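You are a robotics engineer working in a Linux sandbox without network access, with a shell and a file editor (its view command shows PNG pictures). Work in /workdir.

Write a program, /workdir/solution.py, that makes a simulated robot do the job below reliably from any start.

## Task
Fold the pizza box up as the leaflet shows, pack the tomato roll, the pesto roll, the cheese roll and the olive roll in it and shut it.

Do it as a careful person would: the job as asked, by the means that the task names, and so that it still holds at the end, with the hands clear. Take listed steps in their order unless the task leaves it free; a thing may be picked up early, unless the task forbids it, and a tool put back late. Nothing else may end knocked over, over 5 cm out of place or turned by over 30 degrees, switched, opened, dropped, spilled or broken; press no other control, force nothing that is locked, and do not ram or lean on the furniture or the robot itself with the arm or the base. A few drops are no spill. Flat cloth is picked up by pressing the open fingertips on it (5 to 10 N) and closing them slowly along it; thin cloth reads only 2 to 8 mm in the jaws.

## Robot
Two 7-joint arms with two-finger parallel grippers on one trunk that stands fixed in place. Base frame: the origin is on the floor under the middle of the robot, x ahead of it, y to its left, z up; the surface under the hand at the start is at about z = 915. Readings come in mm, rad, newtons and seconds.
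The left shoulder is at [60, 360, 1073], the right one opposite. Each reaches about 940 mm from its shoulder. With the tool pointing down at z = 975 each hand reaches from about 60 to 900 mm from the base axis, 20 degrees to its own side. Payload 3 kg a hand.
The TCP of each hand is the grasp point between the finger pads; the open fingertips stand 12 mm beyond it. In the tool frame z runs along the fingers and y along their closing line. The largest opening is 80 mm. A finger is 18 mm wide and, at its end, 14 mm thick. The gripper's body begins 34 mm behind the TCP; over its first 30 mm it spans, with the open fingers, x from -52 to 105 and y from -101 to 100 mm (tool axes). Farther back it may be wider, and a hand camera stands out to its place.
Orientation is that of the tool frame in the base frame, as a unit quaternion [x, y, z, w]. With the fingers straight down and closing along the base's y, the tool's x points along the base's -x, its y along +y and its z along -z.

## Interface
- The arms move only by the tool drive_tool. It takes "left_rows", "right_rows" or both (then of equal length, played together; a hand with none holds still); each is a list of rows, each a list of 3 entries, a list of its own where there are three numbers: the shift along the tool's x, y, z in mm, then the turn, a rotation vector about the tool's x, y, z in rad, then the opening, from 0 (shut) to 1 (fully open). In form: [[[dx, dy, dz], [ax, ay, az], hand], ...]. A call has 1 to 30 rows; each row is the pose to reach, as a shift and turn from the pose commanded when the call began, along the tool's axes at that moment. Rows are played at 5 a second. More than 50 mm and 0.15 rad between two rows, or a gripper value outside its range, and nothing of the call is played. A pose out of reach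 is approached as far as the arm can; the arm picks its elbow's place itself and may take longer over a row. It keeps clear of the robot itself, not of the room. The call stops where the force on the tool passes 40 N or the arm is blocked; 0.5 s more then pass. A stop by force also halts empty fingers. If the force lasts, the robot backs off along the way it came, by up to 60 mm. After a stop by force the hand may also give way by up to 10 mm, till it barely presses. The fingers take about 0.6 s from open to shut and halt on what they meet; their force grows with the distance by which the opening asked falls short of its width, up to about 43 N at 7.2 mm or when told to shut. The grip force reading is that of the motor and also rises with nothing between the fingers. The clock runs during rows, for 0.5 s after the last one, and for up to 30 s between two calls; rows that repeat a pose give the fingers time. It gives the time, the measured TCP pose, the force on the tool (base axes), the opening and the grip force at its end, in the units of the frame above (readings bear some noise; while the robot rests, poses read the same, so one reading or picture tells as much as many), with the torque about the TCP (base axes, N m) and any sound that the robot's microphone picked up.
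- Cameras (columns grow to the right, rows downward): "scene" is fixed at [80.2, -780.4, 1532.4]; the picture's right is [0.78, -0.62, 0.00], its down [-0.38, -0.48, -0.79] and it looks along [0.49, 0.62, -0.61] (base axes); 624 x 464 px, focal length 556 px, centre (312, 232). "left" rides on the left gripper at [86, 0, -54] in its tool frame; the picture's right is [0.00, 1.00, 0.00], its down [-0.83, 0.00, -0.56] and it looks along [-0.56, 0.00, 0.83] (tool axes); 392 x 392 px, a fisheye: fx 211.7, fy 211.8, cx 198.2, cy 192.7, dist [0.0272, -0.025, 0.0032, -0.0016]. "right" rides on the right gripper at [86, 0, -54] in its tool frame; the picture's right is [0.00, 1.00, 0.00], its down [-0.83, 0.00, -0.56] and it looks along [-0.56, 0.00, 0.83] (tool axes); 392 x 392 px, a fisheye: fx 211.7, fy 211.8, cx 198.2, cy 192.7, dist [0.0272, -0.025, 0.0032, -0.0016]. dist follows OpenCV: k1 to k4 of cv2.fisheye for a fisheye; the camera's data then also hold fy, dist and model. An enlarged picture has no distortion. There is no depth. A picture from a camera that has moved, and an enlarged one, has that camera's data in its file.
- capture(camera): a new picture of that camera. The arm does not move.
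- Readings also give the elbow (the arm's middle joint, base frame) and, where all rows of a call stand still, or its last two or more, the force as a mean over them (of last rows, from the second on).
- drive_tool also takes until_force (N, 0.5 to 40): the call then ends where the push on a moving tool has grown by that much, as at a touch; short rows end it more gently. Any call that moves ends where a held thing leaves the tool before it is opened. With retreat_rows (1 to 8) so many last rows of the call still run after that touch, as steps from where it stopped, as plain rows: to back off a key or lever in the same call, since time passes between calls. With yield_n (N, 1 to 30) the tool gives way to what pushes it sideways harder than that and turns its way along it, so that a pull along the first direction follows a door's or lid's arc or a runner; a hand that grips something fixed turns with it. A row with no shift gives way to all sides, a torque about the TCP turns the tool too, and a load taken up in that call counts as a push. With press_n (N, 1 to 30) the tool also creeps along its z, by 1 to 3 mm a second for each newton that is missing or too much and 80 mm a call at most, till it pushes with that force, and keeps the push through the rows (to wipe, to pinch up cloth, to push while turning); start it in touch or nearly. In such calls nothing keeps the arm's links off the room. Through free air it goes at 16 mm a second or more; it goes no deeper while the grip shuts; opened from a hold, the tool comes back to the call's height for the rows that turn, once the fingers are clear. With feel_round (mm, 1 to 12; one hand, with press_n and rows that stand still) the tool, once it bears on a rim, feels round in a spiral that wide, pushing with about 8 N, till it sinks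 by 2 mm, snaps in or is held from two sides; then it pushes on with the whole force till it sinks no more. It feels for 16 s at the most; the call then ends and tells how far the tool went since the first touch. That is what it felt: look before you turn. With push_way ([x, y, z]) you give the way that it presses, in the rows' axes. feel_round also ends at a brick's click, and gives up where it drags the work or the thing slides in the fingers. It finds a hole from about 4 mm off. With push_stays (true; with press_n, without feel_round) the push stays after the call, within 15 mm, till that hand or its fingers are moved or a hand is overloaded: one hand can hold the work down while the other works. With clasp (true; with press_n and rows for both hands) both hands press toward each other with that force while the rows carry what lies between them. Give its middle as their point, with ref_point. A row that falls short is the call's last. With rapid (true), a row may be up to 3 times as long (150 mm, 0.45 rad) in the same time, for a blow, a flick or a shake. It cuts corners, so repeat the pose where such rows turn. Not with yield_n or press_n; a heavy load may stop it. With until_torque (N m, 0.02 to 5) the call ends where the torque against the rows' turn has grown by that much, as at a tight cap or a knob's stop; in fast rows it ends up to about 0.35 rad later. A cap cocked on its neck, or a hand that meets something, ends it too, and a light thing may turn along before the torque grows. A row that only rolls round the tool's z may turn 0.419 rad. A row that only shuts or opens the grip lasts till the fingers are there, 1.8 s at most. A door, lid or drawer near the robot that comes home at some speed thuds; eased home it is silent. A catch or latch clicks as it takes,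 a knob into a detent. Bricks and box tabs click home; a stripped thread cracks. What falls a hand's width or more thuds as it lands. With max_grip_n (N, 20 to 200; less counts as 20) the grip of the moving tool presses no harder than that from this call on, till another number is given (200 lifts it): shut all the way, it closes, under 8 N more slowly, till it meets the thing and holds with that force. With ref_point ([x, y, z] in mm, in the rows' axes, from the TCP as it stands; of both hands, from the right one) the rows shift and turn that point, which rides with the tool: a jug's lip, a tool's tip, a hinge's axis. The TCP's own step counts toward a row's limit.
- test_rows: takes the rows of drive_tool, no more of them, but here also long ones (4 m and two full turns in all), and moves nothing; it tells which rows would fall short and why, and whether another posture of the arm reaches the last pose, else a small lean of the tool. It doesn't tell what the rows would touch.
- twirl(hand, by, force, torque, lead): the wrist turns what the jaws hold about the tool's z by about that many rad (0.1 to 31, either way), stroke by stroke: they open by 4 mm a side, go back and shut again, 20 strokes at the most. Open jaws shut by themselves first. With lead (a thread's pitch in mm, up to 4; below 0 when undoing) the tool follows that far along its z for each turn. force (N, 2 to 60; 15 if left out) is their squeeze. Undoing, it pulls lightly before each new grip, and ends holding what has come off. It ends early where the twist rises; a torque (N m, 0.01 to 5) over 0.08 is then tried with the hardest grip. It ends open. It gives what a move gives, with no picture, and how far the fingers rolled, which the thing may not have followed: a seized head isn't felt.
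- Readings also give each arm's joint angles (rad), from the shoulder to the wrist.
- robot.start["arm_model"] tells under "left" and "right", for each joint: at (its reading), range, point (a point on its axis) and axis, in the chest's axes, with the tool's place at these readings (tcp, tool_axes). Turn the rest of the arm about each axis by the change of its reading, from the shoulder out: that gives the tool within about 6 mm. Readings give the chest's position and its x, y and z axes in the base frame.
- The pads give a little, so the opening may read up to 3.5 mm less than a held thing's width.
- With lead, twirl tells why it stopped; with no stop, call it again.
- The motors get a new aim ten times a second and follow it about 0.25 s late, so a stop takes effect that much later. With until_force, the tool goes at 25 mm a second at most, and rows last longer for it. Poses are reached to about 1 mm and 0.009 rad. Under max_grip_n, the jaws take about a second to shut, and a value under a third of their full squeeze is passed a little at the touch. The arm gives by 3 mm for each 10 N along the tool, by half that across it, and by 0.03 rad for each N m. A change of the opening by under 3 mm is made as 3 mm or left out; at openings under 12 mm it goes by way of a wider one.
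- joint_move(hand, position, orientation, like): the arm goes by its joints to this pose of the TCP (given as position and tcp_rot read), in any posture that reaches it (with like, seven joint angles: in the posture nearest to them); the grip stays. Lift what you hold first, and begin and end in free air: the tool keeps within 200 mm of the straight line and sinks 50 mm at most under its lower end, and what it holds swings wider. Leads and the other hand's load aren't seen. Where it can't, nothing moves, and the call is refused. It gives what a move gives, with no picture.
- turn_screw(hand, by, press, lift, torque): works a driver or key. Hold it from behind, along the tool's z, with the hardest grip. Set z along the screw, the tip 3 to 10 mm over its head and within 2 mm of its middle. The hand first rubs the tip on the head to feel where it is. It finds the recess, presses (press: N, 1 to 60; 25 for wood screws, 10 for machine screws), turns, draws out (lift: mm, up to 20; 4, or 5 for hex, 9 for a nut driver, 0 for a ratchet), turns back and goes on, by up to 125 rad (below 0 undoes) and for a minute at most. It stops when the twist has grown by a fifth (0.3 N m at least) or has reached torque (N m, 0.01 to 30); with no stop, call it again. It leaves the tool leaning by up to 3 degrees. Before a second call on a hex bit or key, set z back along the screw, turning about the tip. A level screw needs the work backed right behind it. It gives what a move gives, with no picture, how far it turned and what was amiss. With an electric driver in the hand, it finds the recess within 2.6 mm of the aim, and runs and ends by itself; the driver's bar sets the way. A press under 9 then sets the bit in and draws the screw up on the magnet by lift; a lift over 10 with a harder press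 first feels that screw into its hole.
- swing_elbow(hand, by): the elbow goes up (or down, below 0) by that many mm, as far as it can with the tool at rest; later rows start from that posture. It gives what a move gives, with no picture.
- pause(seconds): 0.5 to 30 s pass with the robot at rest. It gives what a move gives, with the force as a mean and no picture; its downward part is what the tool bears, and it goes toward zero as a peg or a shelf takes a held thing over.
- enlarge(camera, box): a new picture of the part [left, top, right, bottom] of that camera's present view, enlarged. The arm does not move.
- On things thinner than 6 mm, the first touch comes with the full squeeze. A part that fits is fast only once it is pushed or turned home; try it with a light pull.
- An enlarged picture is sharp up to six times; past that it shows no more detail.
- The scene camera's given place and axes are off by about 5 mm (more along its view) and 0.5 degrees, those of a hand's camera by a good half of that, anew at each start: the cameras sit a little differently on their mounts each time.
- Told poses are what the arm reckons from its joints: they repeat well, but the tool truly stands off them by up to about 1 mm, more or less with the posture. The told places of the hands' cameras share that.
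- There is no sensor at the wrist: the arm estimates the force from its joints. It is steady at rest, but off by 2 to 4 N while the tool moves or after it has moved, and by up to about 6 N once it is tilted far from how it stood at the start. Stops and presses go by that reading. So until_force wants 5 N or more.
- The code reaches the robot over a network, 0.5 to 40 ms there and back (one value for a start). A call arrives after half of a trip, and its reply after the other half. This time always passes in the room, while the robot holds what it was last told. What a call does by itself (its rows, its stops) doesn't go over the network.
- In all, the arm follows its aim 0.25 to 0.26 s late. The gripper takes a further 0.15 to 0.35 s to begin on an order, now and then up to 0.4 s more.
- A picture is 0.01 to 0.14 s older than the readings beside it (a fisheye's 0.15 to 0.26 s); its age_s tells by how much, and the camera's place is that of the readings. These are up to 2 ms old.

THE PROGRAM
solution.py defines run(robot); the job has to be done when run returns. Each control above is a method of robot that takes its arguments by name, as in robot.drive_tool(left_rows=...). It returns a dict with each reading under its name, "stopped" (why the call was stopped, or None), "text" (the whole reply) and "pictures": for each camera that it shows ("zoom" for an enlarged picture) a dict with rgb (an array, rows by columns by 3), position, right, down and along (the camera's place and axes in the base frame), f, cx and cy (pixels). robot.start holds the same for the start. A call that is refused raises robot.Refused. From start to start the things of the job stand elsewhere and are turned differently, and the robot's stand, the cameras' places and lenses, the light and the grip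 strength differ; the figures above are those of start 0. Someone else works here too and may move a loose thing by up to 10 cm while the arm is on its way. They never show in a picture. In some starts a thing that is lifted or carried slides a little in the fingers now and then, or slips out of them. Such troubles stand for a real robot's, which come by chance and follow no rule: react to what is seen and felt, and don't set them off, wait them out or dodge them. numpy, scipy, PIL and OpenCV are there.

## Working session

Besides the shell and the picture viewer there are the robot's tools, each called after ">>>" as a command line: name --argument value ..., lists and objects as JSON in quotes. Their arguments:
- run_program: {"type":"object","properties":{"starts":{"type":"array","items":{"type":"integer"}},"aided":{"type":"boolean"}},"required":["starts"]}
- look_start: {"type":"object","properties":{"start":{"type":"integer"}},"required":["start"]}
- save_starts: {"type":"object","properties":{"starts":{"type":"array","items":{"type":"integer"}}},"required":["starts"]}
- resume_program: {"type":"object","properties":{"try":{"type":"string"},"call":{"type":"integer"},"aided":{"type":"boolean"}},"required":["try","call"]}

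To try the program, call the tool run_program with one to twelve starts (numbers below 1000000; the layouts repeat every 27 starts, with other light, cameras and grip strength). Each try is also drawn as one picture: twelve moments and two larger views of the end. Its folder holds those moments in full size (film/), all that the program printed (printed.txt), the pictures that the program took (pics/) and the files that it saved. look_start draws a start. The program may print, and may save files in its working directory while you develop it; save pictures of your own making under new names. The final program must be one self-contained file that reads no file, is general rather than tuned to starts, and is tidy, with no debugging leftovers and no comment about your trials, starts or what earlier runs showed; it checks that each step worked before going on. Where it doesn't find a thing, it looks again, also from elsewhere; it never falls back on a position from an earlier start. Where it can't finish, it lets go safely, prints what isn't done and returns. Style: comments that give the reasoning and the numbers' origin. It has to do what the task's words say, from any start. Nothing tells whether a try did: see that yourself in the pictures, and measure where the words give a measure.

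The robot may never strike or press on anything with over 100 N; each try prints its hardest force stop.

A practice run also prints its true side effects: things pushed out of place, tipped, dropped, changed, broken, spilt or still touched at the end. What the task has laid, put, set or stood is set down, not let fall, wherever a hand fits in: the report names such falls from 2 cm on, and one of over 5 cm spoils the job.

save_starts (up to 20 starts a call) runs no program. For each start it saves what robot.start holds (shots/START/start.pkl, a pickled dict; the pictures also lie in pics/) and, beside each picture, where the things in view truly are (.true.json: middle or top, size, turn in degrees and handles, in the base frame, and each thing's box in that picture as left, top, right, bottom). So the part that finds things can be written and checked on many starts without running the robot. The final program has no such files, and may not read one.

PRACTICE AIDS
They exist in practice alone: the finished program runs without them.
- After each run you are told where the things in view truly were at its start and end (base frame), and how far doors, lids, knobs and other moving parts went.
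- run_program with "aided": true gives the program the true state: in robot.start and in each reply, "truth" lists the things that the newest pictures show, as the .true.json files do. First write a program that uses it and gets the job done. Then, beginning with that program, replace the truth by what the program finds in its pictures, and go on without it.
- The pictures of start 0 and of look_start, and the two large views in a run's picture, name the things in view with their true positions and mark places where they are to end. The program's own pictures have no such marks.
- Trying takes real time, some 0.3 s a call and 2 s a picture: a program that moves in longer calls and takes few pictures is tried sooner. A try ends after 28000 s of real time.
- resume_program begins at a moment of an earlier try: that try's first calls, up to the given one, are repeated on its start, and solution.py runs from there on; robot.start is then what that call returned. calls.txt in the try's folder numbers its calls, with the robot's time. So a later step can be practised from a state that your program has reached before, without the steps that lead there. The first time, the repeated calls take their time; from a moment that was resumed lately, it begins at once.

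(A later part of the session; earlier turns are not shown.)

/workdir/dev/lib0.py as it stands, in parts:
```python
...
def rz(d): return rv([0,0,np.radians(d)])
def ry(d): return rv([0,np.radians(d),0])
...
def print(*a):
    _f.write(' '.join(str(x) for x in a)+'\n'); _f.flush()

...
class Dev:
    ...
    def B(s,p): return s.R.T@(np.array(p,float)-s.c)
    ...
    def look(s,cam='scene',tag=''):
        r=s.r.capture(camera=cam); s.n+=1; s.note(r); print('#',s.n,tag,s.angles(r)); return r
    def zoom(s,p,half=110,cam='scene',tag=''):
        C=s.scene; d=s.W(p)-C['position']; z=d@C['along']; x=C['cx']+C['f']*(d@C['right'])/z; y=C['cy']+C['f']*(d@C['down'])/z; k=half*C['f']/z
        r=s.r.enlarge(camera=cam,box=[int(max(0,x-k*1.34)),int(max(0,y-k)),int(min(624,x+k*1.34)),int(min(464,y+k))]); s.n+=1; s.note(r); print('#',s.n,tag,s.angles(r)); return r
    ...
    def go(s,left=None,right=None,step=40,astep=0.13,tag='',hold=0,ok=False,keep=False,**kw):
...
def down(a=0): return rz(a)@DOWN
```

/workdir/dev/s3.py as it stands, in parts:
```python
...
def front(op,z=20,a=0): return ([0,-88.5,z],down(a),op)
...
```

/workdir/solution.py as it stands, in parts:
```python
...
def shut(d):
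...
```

```bash
cd /workdir
cat dev/dry.py dev/fake.py dev/rect.py dev/sheet.py dev/lg.sh; ls runs | tail -5; ls runs/*041*; ls shots/0 shots/0/pics; cat shots/0/pics/*scene.true.json | head -c 3000
```

```text
import sys,os; sys.path.insert(0,'/workdir/dev'); from fake import *
# usage: dry.py [all] start:xe:xc ...   runs solution.py on the stand-in
BOX={0:(628,-220,174,435),1:(725,-241,193,585),4:(625,-111,182,435),6:(534,-223,176,285),7:(715,-87,150,535),8:(728,-338,195,585),3:(621,-218,190,385),12:(674,-289,157,535)}
os.chdir('/tmp'); every='all' in sys.argv
for a in [a for a in sys.argv[1:] if a!='all']:
    n=int(a) if ',' not in a else 0; B=BOX[n] if ',' not in a else (int(a.split(',')[0])+190,int(a.split(',')[1]),180,int(a.split(',')[0])); G={}; exec(open('/workdir/solution.py').read(),G); f=Fake(n,B[:3],B[3]); G['XE']=B[3]; print('start',a)
    go=G['Dev'].go; fr=G['Dev'].frame; dt=f.drive_tool; reps=[]
    def dt2(**k):
        r=dt(**k); g,err,lim,low=f.res; reps.append((f.rep,g[0]<35 or max(err.values())>1 or min(low.values())<5)); return r
    f.drive_tool=dt2
    def go2(s,*a,**k):
        reps.clear(); r=go(s,*a,**k)
        for rep,bad in reps:
            if bad or (every and k.get('tag')): print('  ',s.n,k.get('tag',''),rep)
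        return r
    G['Dev'].go=go2; G['Dev'].frame=lambda s: None if hasattr(s,'c') else fr(s)
    G['run'](f); print('   t',round(f.t))
# kinematic stand-in for the robot: reach, joint limits and clearances, no physics
import numpy as np,pickle,sys
from scipy.spatial.transform import Rotation as Rot
DH=[(0,.333,0),(0,0,-90),(0,.316,90),(.0825,0,90),(-.0825,.384,-90),(0,0,90),(.088,0,90)]
LO=np.array([-2.862,-1.728,-2.862,-3.037,-2.862,.017,-2.862]); HI=np.array([2.862,1.728,2.862,-.105,2.862,3.717,2.862])
SP={1:[(0,-.08,0,.055),(0,-.03,0,.06),(0,0,-.12,.06),(0,0,-.17,.06),(0,0,-.25,.07)],2:[(0,0,.03,.055),(0,0,.08,.055),(0,-.12,0,.055),(0,-.17,0,.055)],
3:[(0,0,-.06,.05),(0,0,-.1,.06),(.08,.06,0,.052),(.08,.02,0,.052)],4:[(0,0,.02,.052),(0,0,.06,.052),(-.08,.095,0,.055),(-.08,.06,0,.052)],
5:[(0,.03,0,.05),(0,.082,0,.05),(0,0,-.22,.055),(0,.03,-.17,.055),(0,.05,-.12,.048),(0,.06,-.06,.048)],
6:[(0,0,0,.05),(.04,.015,0,.05),(.085,.035,0,.05),(.085,-.02,0,.05)],7:[(0,0,.07,.046),(.02,.04,.08,.025),(.04,.02,.08,.025),(.04,.06,.085,.02),(.06,.04,.085,.02)]}
HS=[(0,y,z,r) for y in(-78,-45,-15,15,45,78) for z,r in((-57,24),(-80,26))]+[(86,0,-60,20),(60,0,-70,16),(0,0,0,14),(0,0,-20,20)]
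def Tm(a,d,al,q):
    ca,sa=np.cos(np.radians(al)),np.sin(np.radians(al)); c,s=np.cos(q),np.sin(q)
    return np.array([[c,-s,0,a*1000],[s*ca,c*ca,-sa,-sa*d*1000],[s*sa,c*sa,ca,ca*d*1000],[0,0,0,1]])
class Arm:
    def __init__(s,h,j):
        s.h=h; s.g=1 if h=='right' else -1; s.B=np.eye(4); s.B[:3,3]=[60,-360*s.g,740]
        s.q=np.array([s.g*j[0],j[1],s.g*j[2],-j[3],s.g*j[4],np.pi-j[5],s.g*(j[6]+np.pi/4)])
        s.E=np.eye(4); s.E[2,3]=207; s.E[:3,:3]=Rot.from_rotvec([0,0,np.pi-s.g*np.pi/4]).as_matrix()
    def fk(s,q):
        T=s.B; L=[]
        for (a,d,al),x in zip(DH,q): T=T@Tm(a,d,al,x); L.append(T)
        return L,T@s.E
    def ik(s,p,R):
        q=s.q.copy()
        for i in range(60):
            L,T=s.fk(q); e=np.r_[(p-T[:3,3])/300,Rot.from_matrix(R@T[:3,:3].T).as_rotvec()]
            if i>4 and np.linalg.norm(e)<3e-4: break
            O=np.array([l[:3,3] for l in L]); Z=np.array([l[:3,2] for l in L])
            J=np.r_[np.cross(Z,T[:3,3]-O).T/300,Z.T]
            x=(2*q-LO-HI)/(HI-LO)
            if q[3]>-.48 and (np.linalg.pinv(J)@e)[3]>0: J[:,3]=0
            W=np.diag(np.where(abs(x)>.985,.02,1)); Ji=W@J.T@np.linalg.inv(J@W@J.T+(2e-4+.05*(e@e)*(i>8))*np.eye(6))
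            dq=Ji@e
            if i<5:
                y=np.cross([0,0,1.],O[4]-O[1]); y/=np.linalg.norm(y); g=np.r_[np.cross(Z[:3],O[3]-O[:3])@y/300,0,0,0,0]
                n=-.25*x**15-.6*g*((O[3]-O[1])@y/300); n[2]-=.1*q[2]
                dq=dq+(np.eye(7)-Ji@J)@n
            dq*=min(1,.2/max(1e-9,abs(dq).max())); q=np.clip(q+dq,LO,HI); q[3]=min(q[3],-.47)
        L,T=s.fk(q); e=np.linalg.norm(p-T[:3,3])+300*np.linalg.norm(Rot.from_matrix(R@T[:3,:3].T).as_rotvec())
        if e<25: s.q=q
        return e
    def spheres(s):
        L,T=s.fk(s.q); o=[]
        for k,v in SP.items():
            v=np.array(v)*1000; o.append(np.c_[v[:,:3]@L[k-1][:3,:3].T+L[k-1][:3,3],v[:,3],np.full(len(v),k)])
        v=np.array(HS,float); o.append(np.c_[v[:,:3]@T[:3,:3].T+T[:3,3],v[:,3],np.full(len(v),8)])
        return np.vstack(o)
class Refused(Exception): pass
class Fake:
    fake=True; Refused=Refused
    def __init__(s,start=0,box=None,xe=435,say=True):
        st=pickle.load(open(f'/workdir/shots/{start}/start.pkl','rb')); s.A={h:Arm(h,st[h+'_joint angles']) for h in('left','right')}
        s.w={'left':80,'right':80}; s.t=0; s.box=box; s.xe=xe; s.cmd={h:a.fk(a.q)[1] for h,a in s.A.items()}; s.pics=st['pictures']; s.start=s.reply(); s.rep=''
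    def reply(s):
        r={'stopped':None,'text':'','t':round(s.t,1),'pictures':s.pics,'truth':[{'name':'pizza box','centre':[s.box[0],s.box[1],916],'yaw':s.box[2],'tilt':0}]}
        for h,a in s.A.items():
            T=s.cmd[h]; r.update({h+'_position':T[:3,3].tolist(),h+'_tcp_rot':Rot.from_matrix(T[:3,:3]).as_quat().tolist(),h+'_ft_force':[0,0,0],h+'_torque':[0,0,0],h+'_gripper_width':s.w[h],h+'_grip_force':0,h+'_joint angles':a.q.tolist(),h+'_elbow':a.fk(a.q)[0][3][:3,3].tolist()})
        return r
    def capture(s,**k): return s.reply()
    enlarge=pause=capture
    def gap(s):
        a,b=s.A['left'].spheres(),s.A['right'].spheres(); D=np.linalg.norm(a[:,None,:3]-b[None,:,:3],axis=2)-a[:,None,3]-b[None,:,3]
        i,j=np.unravel_index(D.argmin(),D.shape); return D[i,j],int(a[i,4]),int(b[j,4])
    def drive_tool(s,left_rows=None,right_rows=None,**k):
        rows={h:r for h,r in(('left',left_rows),('right',right_rows)) if r}; c0=dict(s.cmd); g=(999,0,0); err={h:0 for h in rows}; lim={h:(9,0) for h in rows}; low={h:999 for h in rows}
        for i in range(len(next(iter(rows.values())))):
            for h,r in rows.items():
                D=np.eye(4); D[:3,3]=r[i][0]; D[:3,:3]=Rot.from_rotvec(r[i][1]).as_matrix(); T=c0[h]@D
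                assert np.linalg.norm(T[:3,3]-s.cmd[h][:3,3])<50.01, 'row too long'
                s.cmd[h]=T; s.w[h]=max(2.6,80*r[i][2]); a=s.A[h]
                err[h]=max(err[h],a.ik(T[:3,3],T[:3,:3])); m=np.minimum(a.q-LO,HI-a.q); m[3]=min(m[3],-.47-a.q[3]); lim[h]=min(lim[h],(m.min(),m.argmin()+1))
                P=a.spheres(); P=P[(P[:,4]>2)&((P[:,4]<8)|(P[:,3]>20))]; dx=np.maximum(0,s.xe-P[:,0]); low[h]=min(low[h],(np.hypot(dx,np.maximum(0,P[:,2]-915))-P[:,3]).min())
            g=min(g,s.gap()); s.t+=.2
        s.t+=.5; s.res=(g,err,lim,low)
        s.rep=f'gap {g[0]:.0f} L{g[1]}R{g[2]} '+' '.join(f"{h[0]}: "+(f'ERR {err[h]:.0f} ' if err[h]>1 else '')+f'lim {lim[h][0]:.2f} j{lim[h][1]} low {low[h]:.0f}' for h in rows)
        return s.reply()
import json,numpy as np,cv2,glob,sys
def proj(C,P):
    d=P-np.array(C['position']); x=d@np.array(C['right']); y=d@np.array(C['down']); z=d@np.array(C['along'])
    if C.get('model')=='fisheye':
        r=np.hypot(x,y); t=np.arctan2(r,z); k=C['dist']; td=t*(1+k[0]*t**2+k[1]*t**4+k[2]*t**6+k[3]*t**8); s=td/np.maximum(r,1e-9)
        return C['cx']+C['f']*x*s,C['cy']+C['fy']*y*s
    return C['cx']+C['f']*x/z,C['cy']+C['f']*y/z
def rect(f,c,yaw,U,V,s,z=918):
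    C=json.load(open(f[:-4]+'.json')); im=cv2.imread(f)
    v,u=np.meshgrid(np.arange(V[0],V[1],1/s),np.arange(U[0],U[1],1/s)); a=np.radians(yaw)
    P=np.stack([c[0]+u*np.cos(a)-v*np.sin(a),c[1]+u*np.sin(a)+v*np.cos(a),u*0+z],-1)
    x,y=proj(C,P); return cv2.remap(im,x.astype('f4'),y.astype('f4'),cv2.INTER_CUBIC)
if __name__=='__main__':
    fs=sorted(glob.glob('runs/024*/pics/*zoom.png')); print(fs); s=2.6
    parts=[rect(fs[k],(628,-220),174,(-150,150),V,s) for k,V in((0,(-215,0)),(2,(0,160)),(4,(160,370)))]
    im=np.hstack(parts); im=cv2.convertScaleAbs(im,alpha=1.5)
    for v in range(-200,370,20): x=int((v+215)*s); cv2.line(im,(x,0),(x,8),(255,255,255)); cv2.putText(im,str(v),(x-12,20),0,.33,(255,255,255)); cv2.line(im,(x,int(150*s)-3),(x,int(150*s)+3),(255,255,255))
    for u in range(-140,150,10):
        y=int((u+150)*s); cv2.putText(im,str(u),(0,y+3),0,.3,(255,255,255))
        for v in range(-200,370,20): cv2.circle(im,(int((v+215)*s),y),1,(255,255,0),-1) if u%20==0 else None
    cv2.imwrite('pics/s.png',im); print(im.shape)
import sys,glob
from PIL import Image,ImageDraw
# usage: sheet.py run [cols] [w] [pattern/ids...]
run=sorted(glob.glob(f'/workdir/runs/{int(sys.argv[1]):03d}_*'))[0]
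cols=int(sys.argv[2]); w=int(sys.argv[3]); sel=sys.argv[4:]
fs=[f for f in sorted(glob.glob(run+'/pics/*.png')) if not f.split('/')[-1].startswith('000')]
if sel and sel[0]=='film': fs=sorted(glob.glob(run+'/film/*.png')); sel=sel[1:]
if sel:
    if sel[0].isdigit(): fs=[f for f in fs if int(f.split('/')[-1].split('_')[0]) in map(int,sel)]
    else: fs=[f for f in fs if sel[0] in f.split('/')[-1]]
ims=[Image.open(f).convert('RGB') for f in fs]
h=max(int(w*i.height/i.width) for i in ims) if all(i.width==i.height for i in ims) else int(w*464/624)
W=Image.new('RGB',(w*cols,h*((len(ims)+cols-1)//cols)))
for k,(i,f) in enumerate(zip(ims,fs)):
    s=min(w/i.width,h/i.height); i=i.resize((int(i.width*s),int(i.height*s)),Image.LANCZOS); ImageDraw.Draw(i).text((3,3),f.split('/')[-1][:-4],fill=(255,255,0)); W.paste(i,((k%cols)*w,(k//cols)*h))
W.save('/workdir/pics/s.png'); print(W.size,len(ims))
#!/bin/bash
# show only tagged moves, pictures and trouble; $3: angle names to hide
grep -vE "^# [0-9]+  t [0-9.]+ [LR] tip.* g [0-9.]+ other [0-9]+  $" runs/$(printf %03d $((10#$1)))_*/log.txt | sed -E "s/(${3:-zzz})=[0-9-]+ //g; s/\.0([],])/\1/g; s/  +/ /g" | cut -c1-${2:-260}
037_start0
038_start0
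039_start0
040_start0
041_start0
calls.txt
film
film.png
joints.txt
log.txt
pics
printed.txt
solution.py
shots/0:
pics
start.pkl

shots/0/pics:
000_left.json
000_left.png
000_left.true.json
000_right.json
000_right.png
000_right.true.json
000_scene.json
000_scene.png
000_scene.true.json
{"time_s": 0.0, "things": [{"name": "pizza box", "centre": [628.0, -220.0, 916.0], "size": [173.0, 183.0, 3.0], "yaw": 174.0, "tilt": 0, "foot_top_z": [915.0, 918.0], "box": [295, 205, 435, 293]}, {"name": "tomato roll", "centre": [637.0, 67.0, 929.0], "size": [52.0, 52.0, 20.0], "yaw": -88.0, "tilt": 0, "foot_top_z": [919.0, 939.0], "box": [262, 163, 287, 182]}, {"name": "pizza box inside", "top": [627.0, -221.0, 918.0], "size": [146.0, 146.0], "yaw": 174.0}, {"name": "pesto roll", "centre": [634.0, 151.0, 929.0], "size": [52.0, 52.0, 20.0], "yaw": -18.0, "tilt": 0, "foot_top_z": [919.0, 939.0], "box": [240, 148, 264, 167]}, {"name": "cheese roll", "centre": [553.0, 64.0, 929.0], "size": [52.0, 52.0, 20.0], "yaw": 52.0, "tilt": 0, "foot_top_z": [919.0, 939.0], "box": [229, 176, 255, 197]}, {"name": "olive roll", "centre": [550.0, 147.0, 929.0], "size": [52.0, 52.0, 20.0], "yaw": 122.0, "tilt": 0, "foot_top_z": [919.0, 939.0], "box": [207, 161, 232, 180]}, {"name": "pizza box right back ear", "centre": [505.0, -322.0, 916.0], "handles": [[507.0, -343.0, 916.0]], "moves": "turns", "axis": [-0.99, 0.11, 0.0], "pivot": [507.0, -295.0, 916.0], "now": 0.0, "shut_open": [90.0, 0.0], "box": [328, 292, 370, 322]}, {"name": "pizza box right side", "centre": [518.0, -207.0, 916.0], "moves": "turns", "axis": [0.11, 0.99, 0.0], "pivot": [542.0, -210.0, 916.0], "now": 0.0, "shut_open": [90.0, 0.0], "box": [273, 235, 352, 303]}, {"name": "pizza box back wall", "centre": [615.0, -335.0, 916.0], "moves":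 "turns", "axis": [-0.99, 0.11, 0.0], "pivot": [617.0, -311.0, 916.0], "now": -0.0, "shut_open": [90.0, 0.0], "box": [353, 256, 454, 312]}, {"name": "pizza box right lid wing", "centre": [502.0, -437.0, 916.0], "handles": [[488.0, -446.0, 916.0]], "moves": "turns", "axis": [0.11, 0.99, 0.0], "pivot": [521.0, -435.0, 916.0], "now": 0.0, "shut_open": [90.0, 0.0], "box": [369, 312, 447, 390]}, {"name": "pizza box lid", "centre": [603.0, -444.0, 916.0], "moves": "turns", "axis": [-0.99, 0.11, 0.0], "pivot": [612.0, -358.0, 916.0], "now": 0.0, "shut_open": [90.0, 0.0], "box": [373, 273, 535, 389]}, {"name": "pizza box right front ear", "centre": [531.0, -91.0, 916.0], "handles": [[537.0, -68.0, 916.0]], "moves": "turns", "axis": [0.99, -0.11, 0.0], "pivot": [527.0, -120.0, 916.0], "now": -0.0, "shut_open": [90.0, 0.0], "box": [263, 219, 294, 243]}, {"name": "pizza box left back ear", "centre": [725.0, -346.0, 916.0], "handles": [[713.0, -365.0, 916.0]], "moves": "turns", "axis": [-0.99, 0.11, 0.0], "pivot": [728.0, -319.0, 916.0], "now": 0.0, "shut_open": [90.0, 0.0], "box": [435, 246, 472, 273]}, {"name": "pizza box front wall", "centre": [640.0, -104.0, 916.0], "moves": "turns", "axis": [0.99, -0.11, 0.0], "pivot": [638.0, -128.0, 916.0], "now": -0.0, "shut_open": [90.0, 0.0], "box": [281, 194, 371, 234]}, {"name": "pizza box left side", "centre": [738.0, -232.0, 916.0], "moves": "turns", "axis": [-0.11, -0.99, 0.0], "pivot": [714.0, -229.0, 916.0], "now": 0.0, "shu
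```

View /workdir/start0/pics/000_scene.png

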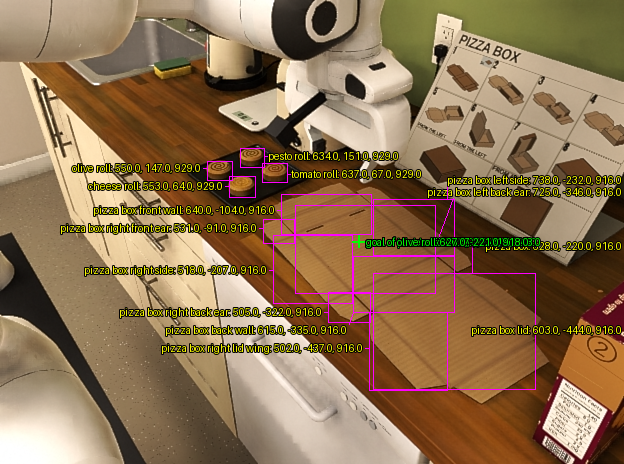

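```bash
cd /workdir; python3 - <<'E'
import json,glob,pickle
from PIL import Image
W=Image.new('RGB',(392*4,392*2))
for k,(n,c) in enumerate([(0,'right'),(1,'right'),(6,'right'),(8,'right'),(0,'left'),(3,'left'),(7,'left'),(12,'left')]):
    W.paste(Image.open(f'shots/{n}/pics/000_{c}.png'),(392*(k%4),392*(k//4)))
W.save('pics/s.png')
for n in range(14):
    T={}
    for c in('scene','left','right'):
        for t in json.load(open(f'shots/{n}/pics/000_{c}.true.json'))['things']: T[t['name']]=t
    s=pickle.load(open(f'shots/{n}/start.pkl','rb'))
    o=[k for k in T if not k.startswith('pizza') and 'roll' not in k]
    print(n,T['pizza box']['centre'],T['pizza box']['yaw'],[T[k]['centre'][:2] for k in T if 'roll' in k and 'centre' in T[k]],s['left_position'],s['right_position'],[round(x) for x in s['pictures']['scene']['position']],o)
print(s['pictures']['right'].keys(), {k:v for k,v in s['pictures']['right'].items() if k!='rgb'})
E
```

```text
0 [628.0, -220.0, 916.0] 174.0 [[637.0, 67.0], [634.0, 151.0], [553.0, 64.0], [550.0, 147.0]] [591.8, 275.2, 1257.2] [506.5, -290.2, 1168.7] [80, -780, 1532] ['kitchen scale tare button']
1 [725.0, -241.0, 916.0] -167.0 [[766.0, 122.0], [774.0, 206.0], [682.0, 130.0], [690.0, 213.0]] [562.6, 243.9, 1168.2] [503.2, -166.0, 1179.2] [521, -893, 2122] ['small baking tin', 'toaster browning dial']
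2 [720.0, -190.0, 916.0] 178.0 [[769.0, 129.0], [767.0, 213.0], [685.0, 127.0], [683.0, 211.0]] [597.2, 321.8, 1245.7] [559.3, -141.8, 1219.4] [295, -1064, 1848] ['small baking tin']
3 [621.0, -218.0, 916.0] -170.0 [[484.0, 189.0], [455.0, 110.0], [563.0, 160.0], [534.0, 81.0]] [474.0, 217.3, 1198.3] [487.7, -232.1, 1229.4] [202, -698, 1823] ['small baking tin', 'kitchen scale tare button', 'toaster browning dial', 'toaster lever']
4 [625.0, -111.0, 916.0] -178.0 [[627.0, 179.0], [628.0, 263.0], [543.0, 180.0], [544.0, 264.0]] [619.1, 286.9, 1233.6] [474.9, -98.1, 1237.9] [45, -1025, 1762] ['toaster lever', 'kitchen scale tare button', 'small baking tin', 'toaster browning dial', 'toaster', 'kitchen scale']
5 [701.0, -186.0, 916.0] 176.0 [[639.0, 230.0], [640.0, 146.0], [723.0, 230.0], [724.0, 146.0]] [522.7, 310.1, 1187.9] [545.6, -197.4, 1248.9] [522, -709, 1832] ['small baking tin']
6 [534.0, -223.0, 916.0] 176.0 [[368.0, 130.0], [452.0, 131.0], [368.0, 214.0], [452.0, 215.0]] [583.0, 244.7, 1191.5] [590.0, -147.7, 1149.7] [-104, -812, 2057] ['toaster lever', 'kitchen scale tare button', 'toaster cancel button', 'kitchen scale', 'toaster']
7 [715.0, -87.0, 916.0] 150.0 [[666.0, 263.0], [670.0, 179.0], [750.0, 267.0], [754.0, 183.0]] [516.8, 233.6, 1258.2] [517.4, -142.4, 1192.4] [454, -784, 1518] ['small baking tin']
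8 [728.0, -338.0, 916.0] -165.0 [[745.0, -30.0], [752.0, 54.0], [661.0, -23.0], [668.0, 61.0]] [575.4, 104.5, 1176.0] [539.7, -348.1, 1192.7] [593, -809, 1849] ['small baking tin', 'toaster browning dial']
9 [701.0, -257.0, 916.0] 153.0 [[700.0, 117.0], [618.0, 99.0], [718.0, 35.0], [635.0, 17.0]] [613.5, 218.2, 1149.0] [480.3, -311.3, 1223.1] [194, -779, 1593] ['small baking tin', 'kitchen scale tare button', 'toaster browning dial', 'kitchen scale', 'kettle switch']
10 [630.0, -208.0, 916.0] 163.0 [[615.0, 119.0], [698.0, 128.0], [605.0, 202.0], [689.0, 212.0]] [498.7, 279.6, 1202.4] [628.6, -240.5, 1221.6] [220, -734, 1637] ['small baking tin']
11 [604.0, -180.0, 916.0] -166.0 [[585.0, 199.0], [613.0, 279.0], [506.0, 227.0], [533.0, 306.0]] [483.2, 339.3, 1210.8] [572.6, -168.1, 1202.9] [409, -850, 1666] ['small baking tin']
12 [674.0, -289.0, 916.0] 157.0 [[664.0, 23.0], [748.0, 27.0], [660.0, 107.0], [744.0, 111.0]] [545.2, 219.5, 1247.2] [574.7, -284.8, 1213.3] [19, -975, 1881] []
13 [720.0, -223.0, 916.0] 165.0 [[749.0, 112.0], [746.0, 196.0], [666.0, 108.0], [662.0, 192.0]] [577.6, 253.4, 1152.8] [642.9, -260.8, 1220.7] [426, -916, 1563] ['small baking tin']
dict_keys(['position', 'right', 'down', 'along', 'f', 'cx', 'cy', 'fy', 'dist', 'model', 'age_s', 'rgb']) {'position': array([ 555.7, -260.5, 1275.3]), 'right': array([ 2.e-03,  1.e+00, -9.e-04]), 'down': array([ 0.8265, -0.0012,  0.5629]), 'along': array([ 0.5629, -0.0018, -0.8265]), 'f': 211.7, 'cx': 198.2, 'cy': 192.7, 'fy': 211.8, 'dist': array([ 0.0272, -0.025 ,  0.0032, -0.0016]), 'model': 'fisheye', 'age_s': 0.186}
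```

View /workdir/pics/s.png

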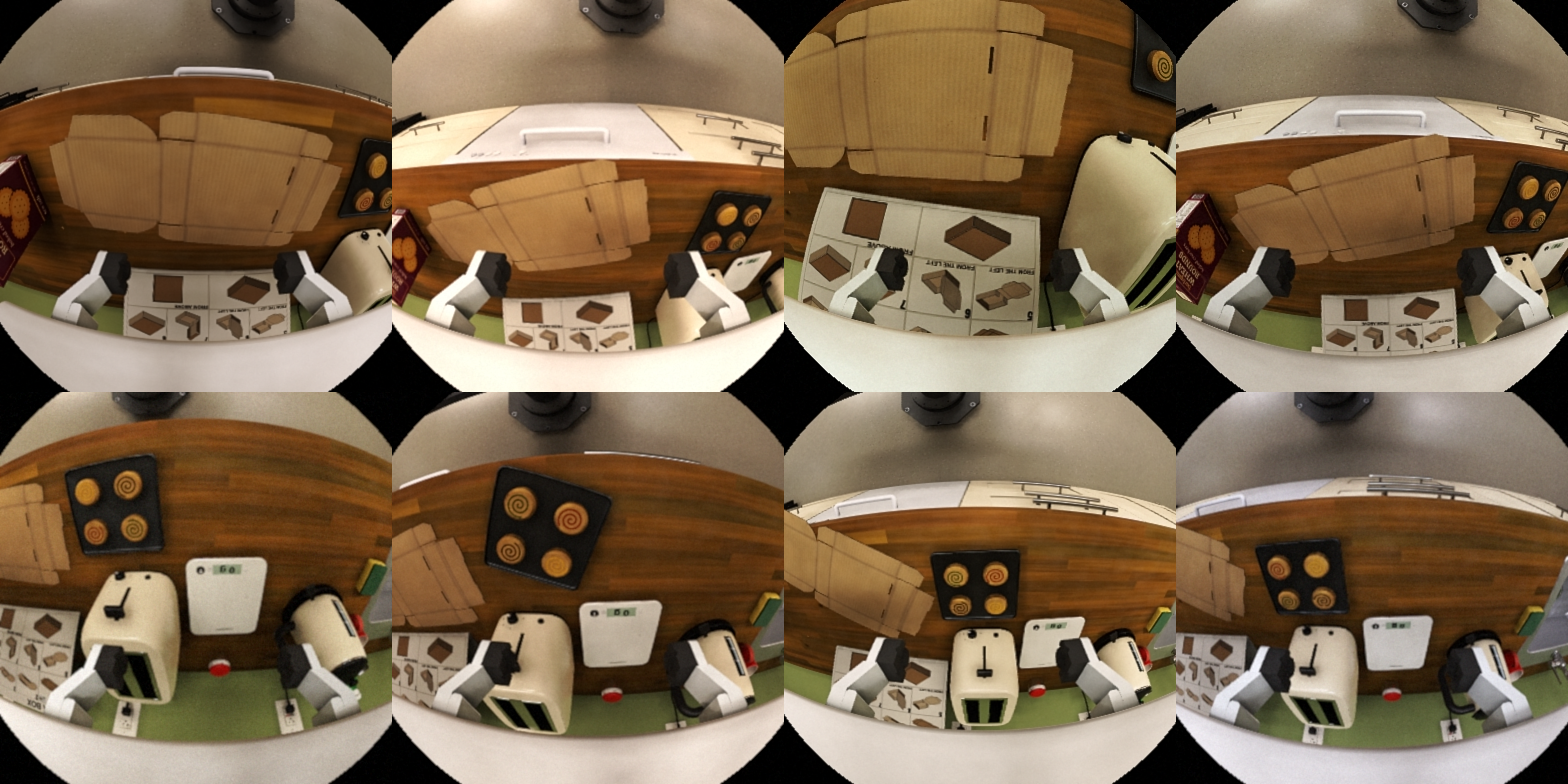

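```bash
cd /workdir; python3 - <<'E'
import json
S=set()
for n in range(14):
    for c in('scene','left','right'):
        for t in json.load(open(f'shots/{n}/pics/000_{c}.true.json'))['things']:
            if 'size' in t and (t['name'].startswith('pizza') or 'roll' in t['name'] or 'tin' in t['name']): S.add((t['name'],tuple(t['size']),tuple(t.get('foot_top_z',[]))))
for s in sorted(S): print(s)
E
cat > dev/e23.py <<'E'
def main(robot):
    d=Dev(robot); d.op['left']=0; d.scene=d.look()['pictures']['scene']; d.c=np.array([546,-127.,915.]); d.R=rz(180)
    d.go(left=[front(.4)],hold=2); d.go(left=[front(.4,110),([0,-200,170],ry(-14)@down(0),1)],right=[([0,420,200],down(0),1)]); d.look('left')
    for name,(su,sv),w in(('tomato',(-1,1),51.5),('pesto',(1,1),50.5),('cheese',(-1,-1),49),('olive',(1,-1),46)):
        c=d.B(d.T[name+' roll']['centre']); print(name,c); a=-45*su*sv; D=down(a); O=62/80
        d.go(left=[([c[0],c[1],70],D,O),([c[0],c[1],13],D,O)],step=30); d.look('left')
        d.go(left=[([c[0],c[1],13],D,w/80)],hold=6,tag=f'grip {w}'); d.look('left')
        d.go(left=[([c[0],c[1],85],D)],tag='lifted',hold=2); d.look('left')
        p=[33*su,33*sv]
        d.go(left=[(p+[85],D)],tag='over'); d.look('left')
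        d.go(left=[(p+[30],D)],step=20); d.go(left=[(p+[12],D)],step=6,tag='down',ok=True); d.look('left')
        d.go(left=[(p+[12],D,59/80)],hold=3,tag='open'); d.go(left=[(p+[85],D)]); d.look('left')
        print(d.B(d.T[name+' roll']['centre']))
    d.go(left=[([0,-200,170],down(0),1)]); d.zoom([0,0,20],130)
E
cat dev/lib0.py dev/s2.py dev/s3.py dev/e23.py > solution.py
```

```text
('cheese roll', (52.0, 52.0, 20.0), (919.0, 939.0))
('olive roll', (52.0, 52.0, 20.0), (919.0, 939.0))
('pesto roll', (52.0, 52.0, 20.0), (919.0, 939.0))
('pizza box', (173.0, 183.0, 3.0), (915.0, 918.0))
('pizza box inside', (146.0, 146.0), ())
('small baking tin', (190.0, 190.0, 10.0), (915.0, 925.0))
('tomato roll', (52.0, 52.0, 20.0), (919.0, 939.0))
```

>>> resume_program --try "035_start0" --call 218 --aided true

```text
start 0: the program ran to its end; ended at 359 s after 38 calls; force stops 0; side effects: pizza roll is still touched; pizza roll was dropped, not set down; pesto roll was let fall 6 cm into its place; picture: runs/042_start0/film.png
truly, at the start (base frame, mm): pizza box middle [628.0, -220.0, 916.0], turned 174.0 degrees; tomato roll middle [637.0, 67.0, 929.0], turned -88.0 degrees; pizza box inside top [627.0, -221.0, 918.0], turned 174.0 degrees; pesto roll middle [634.0, 151.0, 929.0], turned -18.0 degrees; cheese roll middle [553.0, 64.0, 929.0], turned 52.0 degrees; olive roll middle [550.0, 147.0, 929.0], turned 122.0 degrees; pizza box right back ear middle [505.0, -322.0, 916.0], turned to 0.0 degrees (shut 90.0, open 0.0); pizza box right side middle [518.0, -207.0, 916.0], turned to 0.0 degrees (shut 90.0, open 0.0); pizza box back wall middle [615.0, -335.0, 916.0], turned to -0.0 degrees (shut 90.0, open 0.0); pizza box right lid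 wing middle [502.0, -437.0, 916.0], turned to 0.0 degrees (shut 90.0, open 0.0); pizza box lid middle [603.0, -444.0, 916.0], turned to 0.0 degrees (shut 90.0, open 0.0); pizza box right front ear middle [531.0, -91.0, 916.0], turned to -0.0 degrees (shut 90.0, open 0.0); pizza box left back ear middle [725.0, -346.0, 916.0], turned to 0.0 degrees (shut 90.0, open 0.0); pizza box front wall middle [640.0, -104.0, 916.0], turned to -0.0 degrees (shut 90.0, open 0.0); pizza box left side middle [738.0, -232.0, 916.0], turned to 0.0 degrees (shut 90.0, open 0.0); kitchen scale tare button middle [726.0, 277.0, 934.0], slid to -0.0 (shut 0.0, open 2.0)
truly, at the end (base frame, mm): pizza box middle [547.0, -127.0, 916.0], turned 180.0 degrees; tomato roll middle [578.0, -161.0, 928.0], turned -88.0 degrees; pizza box inside top [547.0, -128.0, 918.0], turned 180.0 degrees; pesto roll middle [633.0, 151.0, 929.0], turned -18.0 degrees; cheese roll middle [553.0, 64.0, 929.0], turned 52.0 degrees; olive roll middle [550.0, 147.0, 929.0], turned 122.0 degrees; small baking tin middle [593.0, 107.0, 920.0], turned -88.0 degrees; pizza box front wall middle [547.0, -35.0, 941.0], turned to 89.5 degrees (shut 90.0, open 0.0); pizza box wall top middle [547.0, -38.0, 965.0], turned to 80.5 degrees (shut 90.0, open 0.0); pizza box inner wall middle [547.0, -42.0, 942.0], turned to 98.5 degrees (shut 90.0, open 0.0); pizza box left front ear middle [604.0, -39.0, 940.0], turned to 89.6 degrees (shut 90.0, open 0.0); cracker box flap middle [608.0, -660.0, 1125.0], turned to -0.0 degrees (shut 0.0, open 190.0); pizza box lid flap middle [545.0, -401.0, 1060.0], turned to 56.4 degrees (shut 90.0, open 0.0); cracker box middle [608.0, -665.0, 1020.0], turned 180.0 degrees; toaster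 browning dial middle [727.0, 110.0, 953.0], turned to 100.0 degrees (shut 0.0, open 250.0); toaster cancel button middle [730.0, 170.0, 953.0], slid to -0.0 (shut 0.0, open 2.0)
truly, parts that move: pizza box right back ear turns from 90 (shut) to 0 (open) degrees: 0 at the start, 0 to 101.1 on the way, 101.1 at the end; pizza box right side turns from 90 (shut) to 0 (open) degrees: 0 at the start, 0 to 88.8 on the way, 88.7 at the end; pizza box back wall turns from 90 (shut) to 0 (open) degrees: -0 at the start, -0 to 34.6 on the way, 34.6 at the end; pizza box right lid wing turns from 90 (shut) to 0 (open) degrees: 0 at the start, 0 to 0 on the way, 0 at the end; pizza box lid turns from 90 (shut) to 0 (open) degrees: 0 at the start, -0.7 to 0 on the way, -0.7 at the end; pizza box right front ear turns from 90 (shut) to 0 (open) degrees: -0 at the start, -0 to 89.6 on the way, 89.6 at the end; pizza box left back ear turns from 90 (shut) to 0 (open) degrees: 0 at the start, 0 to 101.3 on the way, 101.3 at the end; pizza box front wall turns from 90 (shut) to 0 (open) degrees: -0 at the start, -0 to 89.8 on the way, 89.5 at the end
```

```bash
cd /workdir; sed -E 's/ (R_|L_|back_|front_|lid|wall_|inner_)[a-zA-Z_]*=[0-9-]+//g; s/\.0([],])/\1/g; s/  +/ /g' runs/042*/log.txt | cut -c1-330; python3 dev/sheet.py 42 5 310 left
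```

```text
# 1 | box [547, -127, 917] -180.0 tilt 0
# 2 t 325.4 L tip [ 0.5 -88.4 20.3] err [0.4 0.1 0.3] F [-1.8 -1.5 0. ] w 32.0 g 0.0 other 2 
# 3 t 328.5 L tip [ 0. -200.2 170. ] err [ 0. -0.2 -0. ] F [-1.2 -1. 0.9] w 79.4 g 0.0 R tip [ -0.2 419.4 200.1] err [-0.2 -0.6 0.1] F [ 0.2 -0.3 0.5] w 80.0 g 0.0 other 2 
# 4 | box [547, -127, 916] 180.0 tilt 0
tomato [ -91. -194. 14.]
# 5 t 330.8 L tip [ -91.5 -193.8 13. ] err [-0.5 0.2 0. ] F [-0.8 -2.2 0.9] w 61.4 g 0.0 other 1 
# 6 | box [547, -127, 916] 180.0 tilt 0
# 7 grip 51.5 t 332.9 L tip [ -91.4 -193.7 12.5] err [-0.4 0.2 -0.5] F [-1.1 -2.4 -0.8] w 51.5 g 0.9 other 1 
# 8 | box [547, -127, 916] 180.0 tilt 0
# 9 lifted t 334.3 L tip [ -91.2 -194. 84.2] err [-0.2 -0. -0.8] F [-2.1 -0.5 0.6] w 51.5 g 0.8 other 2 
# 10 | box [547, -127, 916] 180.0 tilt 0
# 11 over t 336.0 L tip [-32. 33.3 85.8] err [1. 0.3 0.8] F [-0.9 -1.6 -0.8] w 51.5 g 0.9 other 1 
# 12 | box [547, -127, 916] 180.0 tilt 0
# 13 t 337.1 L tip [-32.1 33.1 30.6] err [0.9 0. 0.6] F [-1.2 -0.5 1.8] w 51.5 g 0.6 other 0 
# 14 down t 338.3 L tip [-32.3 33.2 12.5] err [0.7 0.1 0.5] F [-1.4 -1.1 1.8] w 51.5 g 0.7 other 0 
# 15 | box [547, -127, 916] 180.0 tilt 0
# 16 open t 340.0 L tip [-32.3 33.3 12.4] err [0.7 0.2 0.4] F [-1.4 -1.1 2.1] w 58.6 g 0.1 other 0 
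# 17 t 340.9 L tip [-31.8 32.9 85.7] err [ 1.2 -0.2 0.7] F [-1.6 -0.5 0.3] w 58.6 g 0.1 other 1 
# 18 | box [547, -127, 916] 180.0 tilt 0
[-32. 34. 13.]
pesto [ -88. -278. 14.]
# 19 t 344.4 L tip [ -88.9 -277.6 12.1] err [-0.9 0.4 -0.9] F [-1.4 -1.3 1.2] w 61.4 g 0.0 other 2 
# 20 | box [547, -127, 916] 180.0 tilt 0
# 21 grip 50.5 t 346.6 L tip [ -88.9 -277.5 12.1] err [-0.9 0.5 -0.9] F [-1.2 -0.7 1.5] w 50.9 g 0.4 other 1 
# 22 | box [547, -127, 916] 180.0 tilt 0
# 23 lifted t 348.4 L tip [ -88.5 -278. 84.3] err [-0.5 -0. -0.7] F [-2.1 -0.5 -1.1] w 50.6 g 0.0 other 1 
# 24 | box [547, -127, 916] 180.0 tilt 0
# 25 over t 350.7 L tip [33.3 32.1 85.6] err [ 0.3 -0.9 0.6] F [-1.9 -1.5 0. ] w 50.6 g 0.0 other 1 
# 26 | box [547, -127, 916] 180.0 tilt 0
# 27 t 351.9 L tip [33.8 32.8 30.9] err [ 0.8 -0.2 0.9] F [-1.3 -1.6 1.3] w 50.6 g 0.0 other 0 
# 28 down t 353.0 L tip [33.4 33.1 12.5] err [0.4 0.1 0.5] F [-1.3 -0.2 1.4] w 50.6 g 0.1 other 1 
# 29 | box [547, -127, 916] 180.0 tilt 0
# 30 open t 354.7 L tip [33.4 33. 12.3] err [0.4 0. 0.3] F [-1.3 -0.2 1.5] w 59.5 g 0.1 other 1 
# 31 t 355.6 L tip [33.8 32.9 85.6] err [ 0.8 -0.1 0.6] F [-0.7 -0. -0.6] w 59.5 g 0.0 other 1 
# 32 | box [547, -127, 916] 180.0 tilt 0
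[ -87. -278. 14.]
cheese [ -7. -191. 14.]
# 33 t 358.2 L tip [ -7.2 -191.1 12.2] err [-0.2 -0.1 -0.8] F [-1.8 -1.5 1.4] w 62.4 g 0.2 other 1 
# 34 | box [547, -127, 916] 180.0 tilt 0
# 35 grip 49 t 359.2 L tip [ -7.3 -191. 12.3] err [0. 0. 0.] F [-2. -1.4 1.7] w 48.3 g 0.8 other 1 stopped in row 3 (left hand): the held thing left the tool; the commanded pose is now the 
# 36 | box [547, -127, 916] 180.0 tilt 0
# 37 | box [547, -127, 916] 180.0 tilt 0
# 38 | box [547, -127, 916] 180.0 tilt 0
(1550, 930) 15
```

View /workdir/pics/s.png

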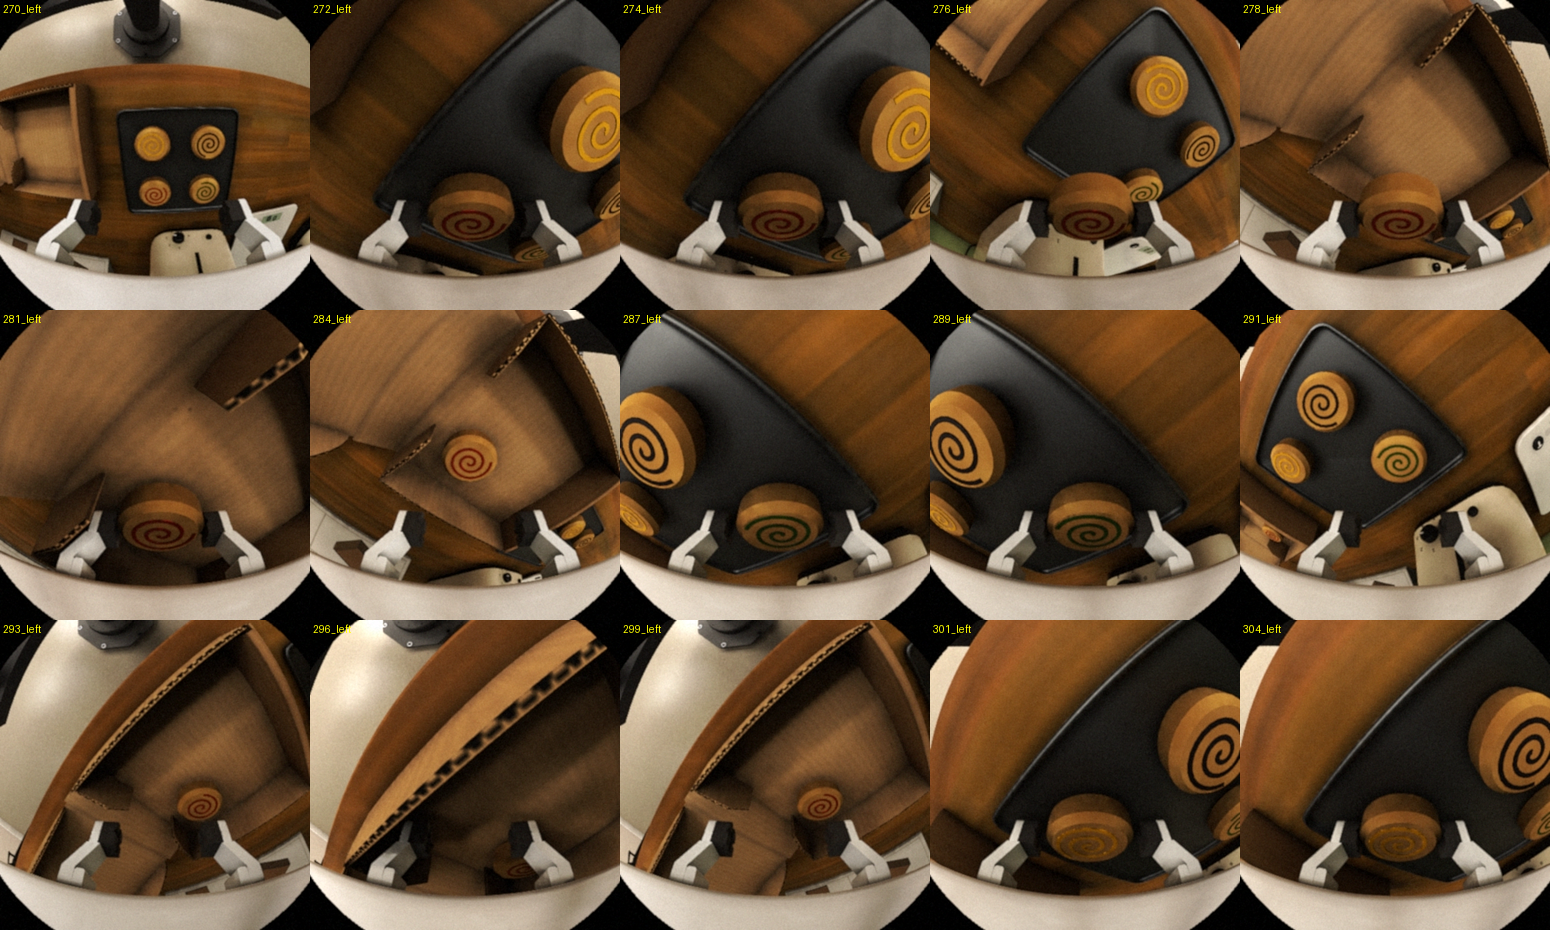

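```bash
cd /workdir; cat > dev/e23.py <<'E'
def main(robot):
    d=Dev(robot); d.op['left']=0; d.scene=d.look()['pictures']['scene']; d.c=np.array([546,-127.,915.]); d.R=rz(180)
    d.go(left=[front(.4)],hold=2); d.go(left=[front(.4,110),([0,-200,170],ry(-14)@down(0),1)],right=[([0,420,200],down(0),1)]); d.look('left')
    for name,(su,sv),ws in(('tomato',(-1,1),(52,48.9,45.8)),('pesto',(1,1),(47.5,)),('cheese',(-1,-1),(54,50.9,47.8,44.7)),('olive',(1,-1),(53,49.9,46.8,43.7,40.6))):
        c=d.B(d.T[name+' roll']['centre']); print(name,c); a=-45*su*sv; D=down(a); O=62/80
        d.go(left=[([c[0],c[1],70],D,O),([c[0],c[1],11],D,O)],step=30)
        for w in ws: d.go(left=[([c[0],c[1],11],D,w/80)],hold=4,tag=f'grip {w}',ok=True)
        d.go(left=[([c[0],c[1],11],D)],hold=4,tag='still',ok=True); d.look('left')
        d.go(left=[([c[0],c[1],85],D)],tag='lifted',hold=2,ok=True)
        p=[33*su,33*sv]
        d.go(left=[(p+[85],D)],tag='over',ok=True)
        d.go(left=[(p+[30],D)],step=20,ok=True); d.go(left=[(p+[10],D)],step=6,tag='down',ok=True); d.look('left')
        d.go(left=[(p+[10],D,59/80)],hold=3,tag='open',ok=True); d.go(left=[(p+[85],D)]); d.look('left')
        print(d.B(d.T[name+' roll']['centre']))
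    d.go(left=[([0,-200,170],down(0),1)]); d.zoom([0,0,20],130)
E
cat dev/lib0.py dev/s2.py dev/s3.py dev/e23.py > solution.py
```

```text
(no output)
```

>>> resume_program --try "035_start0" --call 218 --aided true

```text
start 0: the program ran to its end; ended at 402 s after 63 calls; force stops 0; side effects: none; picture: runs/043_start0/film.png
truly, at the start (base frame, mm): pizza box middle [628.0, -220.0, 916.0], turned 174.0 degrees; tomato roll middle [637.0, 67.0, 929.0], turned -88.0 degrees; pizza box inside top [627.0, -221.0, 918.0], turned 174.0 degrees; pesto roll middle [634.0, 151.0, 929.0], turned -18.0 degrees; cheese roll middle [553.0, 64.0, 929.0], turned 52.0 degrees; olive roll middle [550.0, 147.0, 929.0], turned 122.0 degrees; pizza box right back ear middle [505.0, -322.0, 916.0], turned to 0.0 degrees (shut 90.0, open 0.0); pizza box right side middle [518.0, -207.0, 916.0], turned to 0.0 degrees (shut 90.0, open 0.0); pizza box back wall middle [615.0, -335.0, 916.0], turned to -0.0 degrees (shut 90.0, open 0.0); pizza box right lid wing middle [502.0, -437.0, 916.0], turned to 0.0 degrees (shut 90.0, open 0.0); pizza box lid middle [603.0, -444.0, 916.0], turned to 0.0 degrees (shut 90.0, open 0.0); pizza box right front ear middle [531.0, -91.0, 916.0], turned to -0.0 degrees (shut 90.0, open 0.0); pizza box left back ear middle [725.0, -346.0, 916.0], turned to 0.0 degrees (shut 90.0, open 0.0); pizza box front wall middle [640.0, -104.0, 916.0], turned to -0.0 degrees (shut 90.0, open 0.0); pizza box left side middle [738.0, -232.0, 916.0], turned to 0.0 degrees (shut 90.0, open 0.0); kitchen scale tare button middle [726.0, 277.0, 934.0], slid to -0.0 (shut 0.0, open 2.0)
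truly, at the end (base frame, mm): pizza box middle [547.0, -127.0, 916.0], turned 180.0 degrees; tomato roll middle [579.0, -160.0, 928.0], turned -88.0 degrees; pizza box inside top [547.0, -128.0, 918.0], turned 180.0 degrees; pesto roll middle [513.0, -161.0, 928.0], turned -18.0 degrees; cheese roll middle [578.0, -94.0, 928.0], turned 54.0 degrees; olive roll middle [513.0, -93.0, 928.0], turned 126.0 degrees; cracker box flap middle [608.0, -660.0, 1125.0], turned to -0.0 degrees (shut 0.0, open 190.0); pizza box lid flap middle [545.0, -401.0, 1060.0], turned to 56.4 degrees (shut 90.0, open 0.0); pizza box wall top middle [547.0, -38.0, 965.0], turned to 80.5 degrees (shut 90.0, open 0.0); cracker box middle [608.0, -665.0, 1020.0], turned 180.0 degrees; small baking tin middle [593.0, 107.0, 920.0], turned -88.0 degrees; pizza box front wall middle [547.0, -35.0, 941.0], turned to 89.5 degrees (shut 90.0, open 0.0); pizza box inner wall middle [547.0, -42.0, 942.0], turned to 98.5 degrees (shut 90.0, open 0.0); pizza box right front ear middle [489.0, -38.0, 941.0], turned to 89.6 degrees (shut 90.0, open 0.0); pizza box left front ear middle [604.0, -39.0, 940.0], turned to 89.6 degrees (shut 90.0, open 0.0); toaster browning dial middle [727.0, 110.0, 953.0], turned to 100.0 degrees (shut 0.0, open 250.0)
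truly, parts that move: pizza box right back ear turns from 90 (shut) to 0 (open) degrees: 0 at the start, 0 to 101.1 on the way, 101.1 at the end; pizza box right side turns from 90 (shut) to 0 (open) degrees: 0 at the start, 0 to 88.8 on the way, 88.7 at the end; pizza box back wall turns from 90 (shut) to 0 (open) degrees: -0 at the start, -0 to 34.6 on the way, 34.6 at the end; pizza box right lid wing turns from 90 (shut) to 0 (open) degrees: 0 at the start, 0 to 0 on the way, 0 at the end; pizza box lid turns from 90 (shut) to 0 (open) degrees: 0 at the start, -0.7 to 0 on the way, -0.7 at the end; pizza box right front ear turns from 90 (shut) to 0 (open) degrees: -0 at the start, -0 to 89.6 on the way, 89.6 at the end; pizza box left back ear turns from 90 (shut) to 0 (open) degrees: 0 at the start, 0 to 101.3 on the way, 101.3 at the end; pizza box front wall turns from 90 (shut) to 0 (open) degrees: -0 at the start, -0 to 89.8 on the way, 89.5 at the end
```

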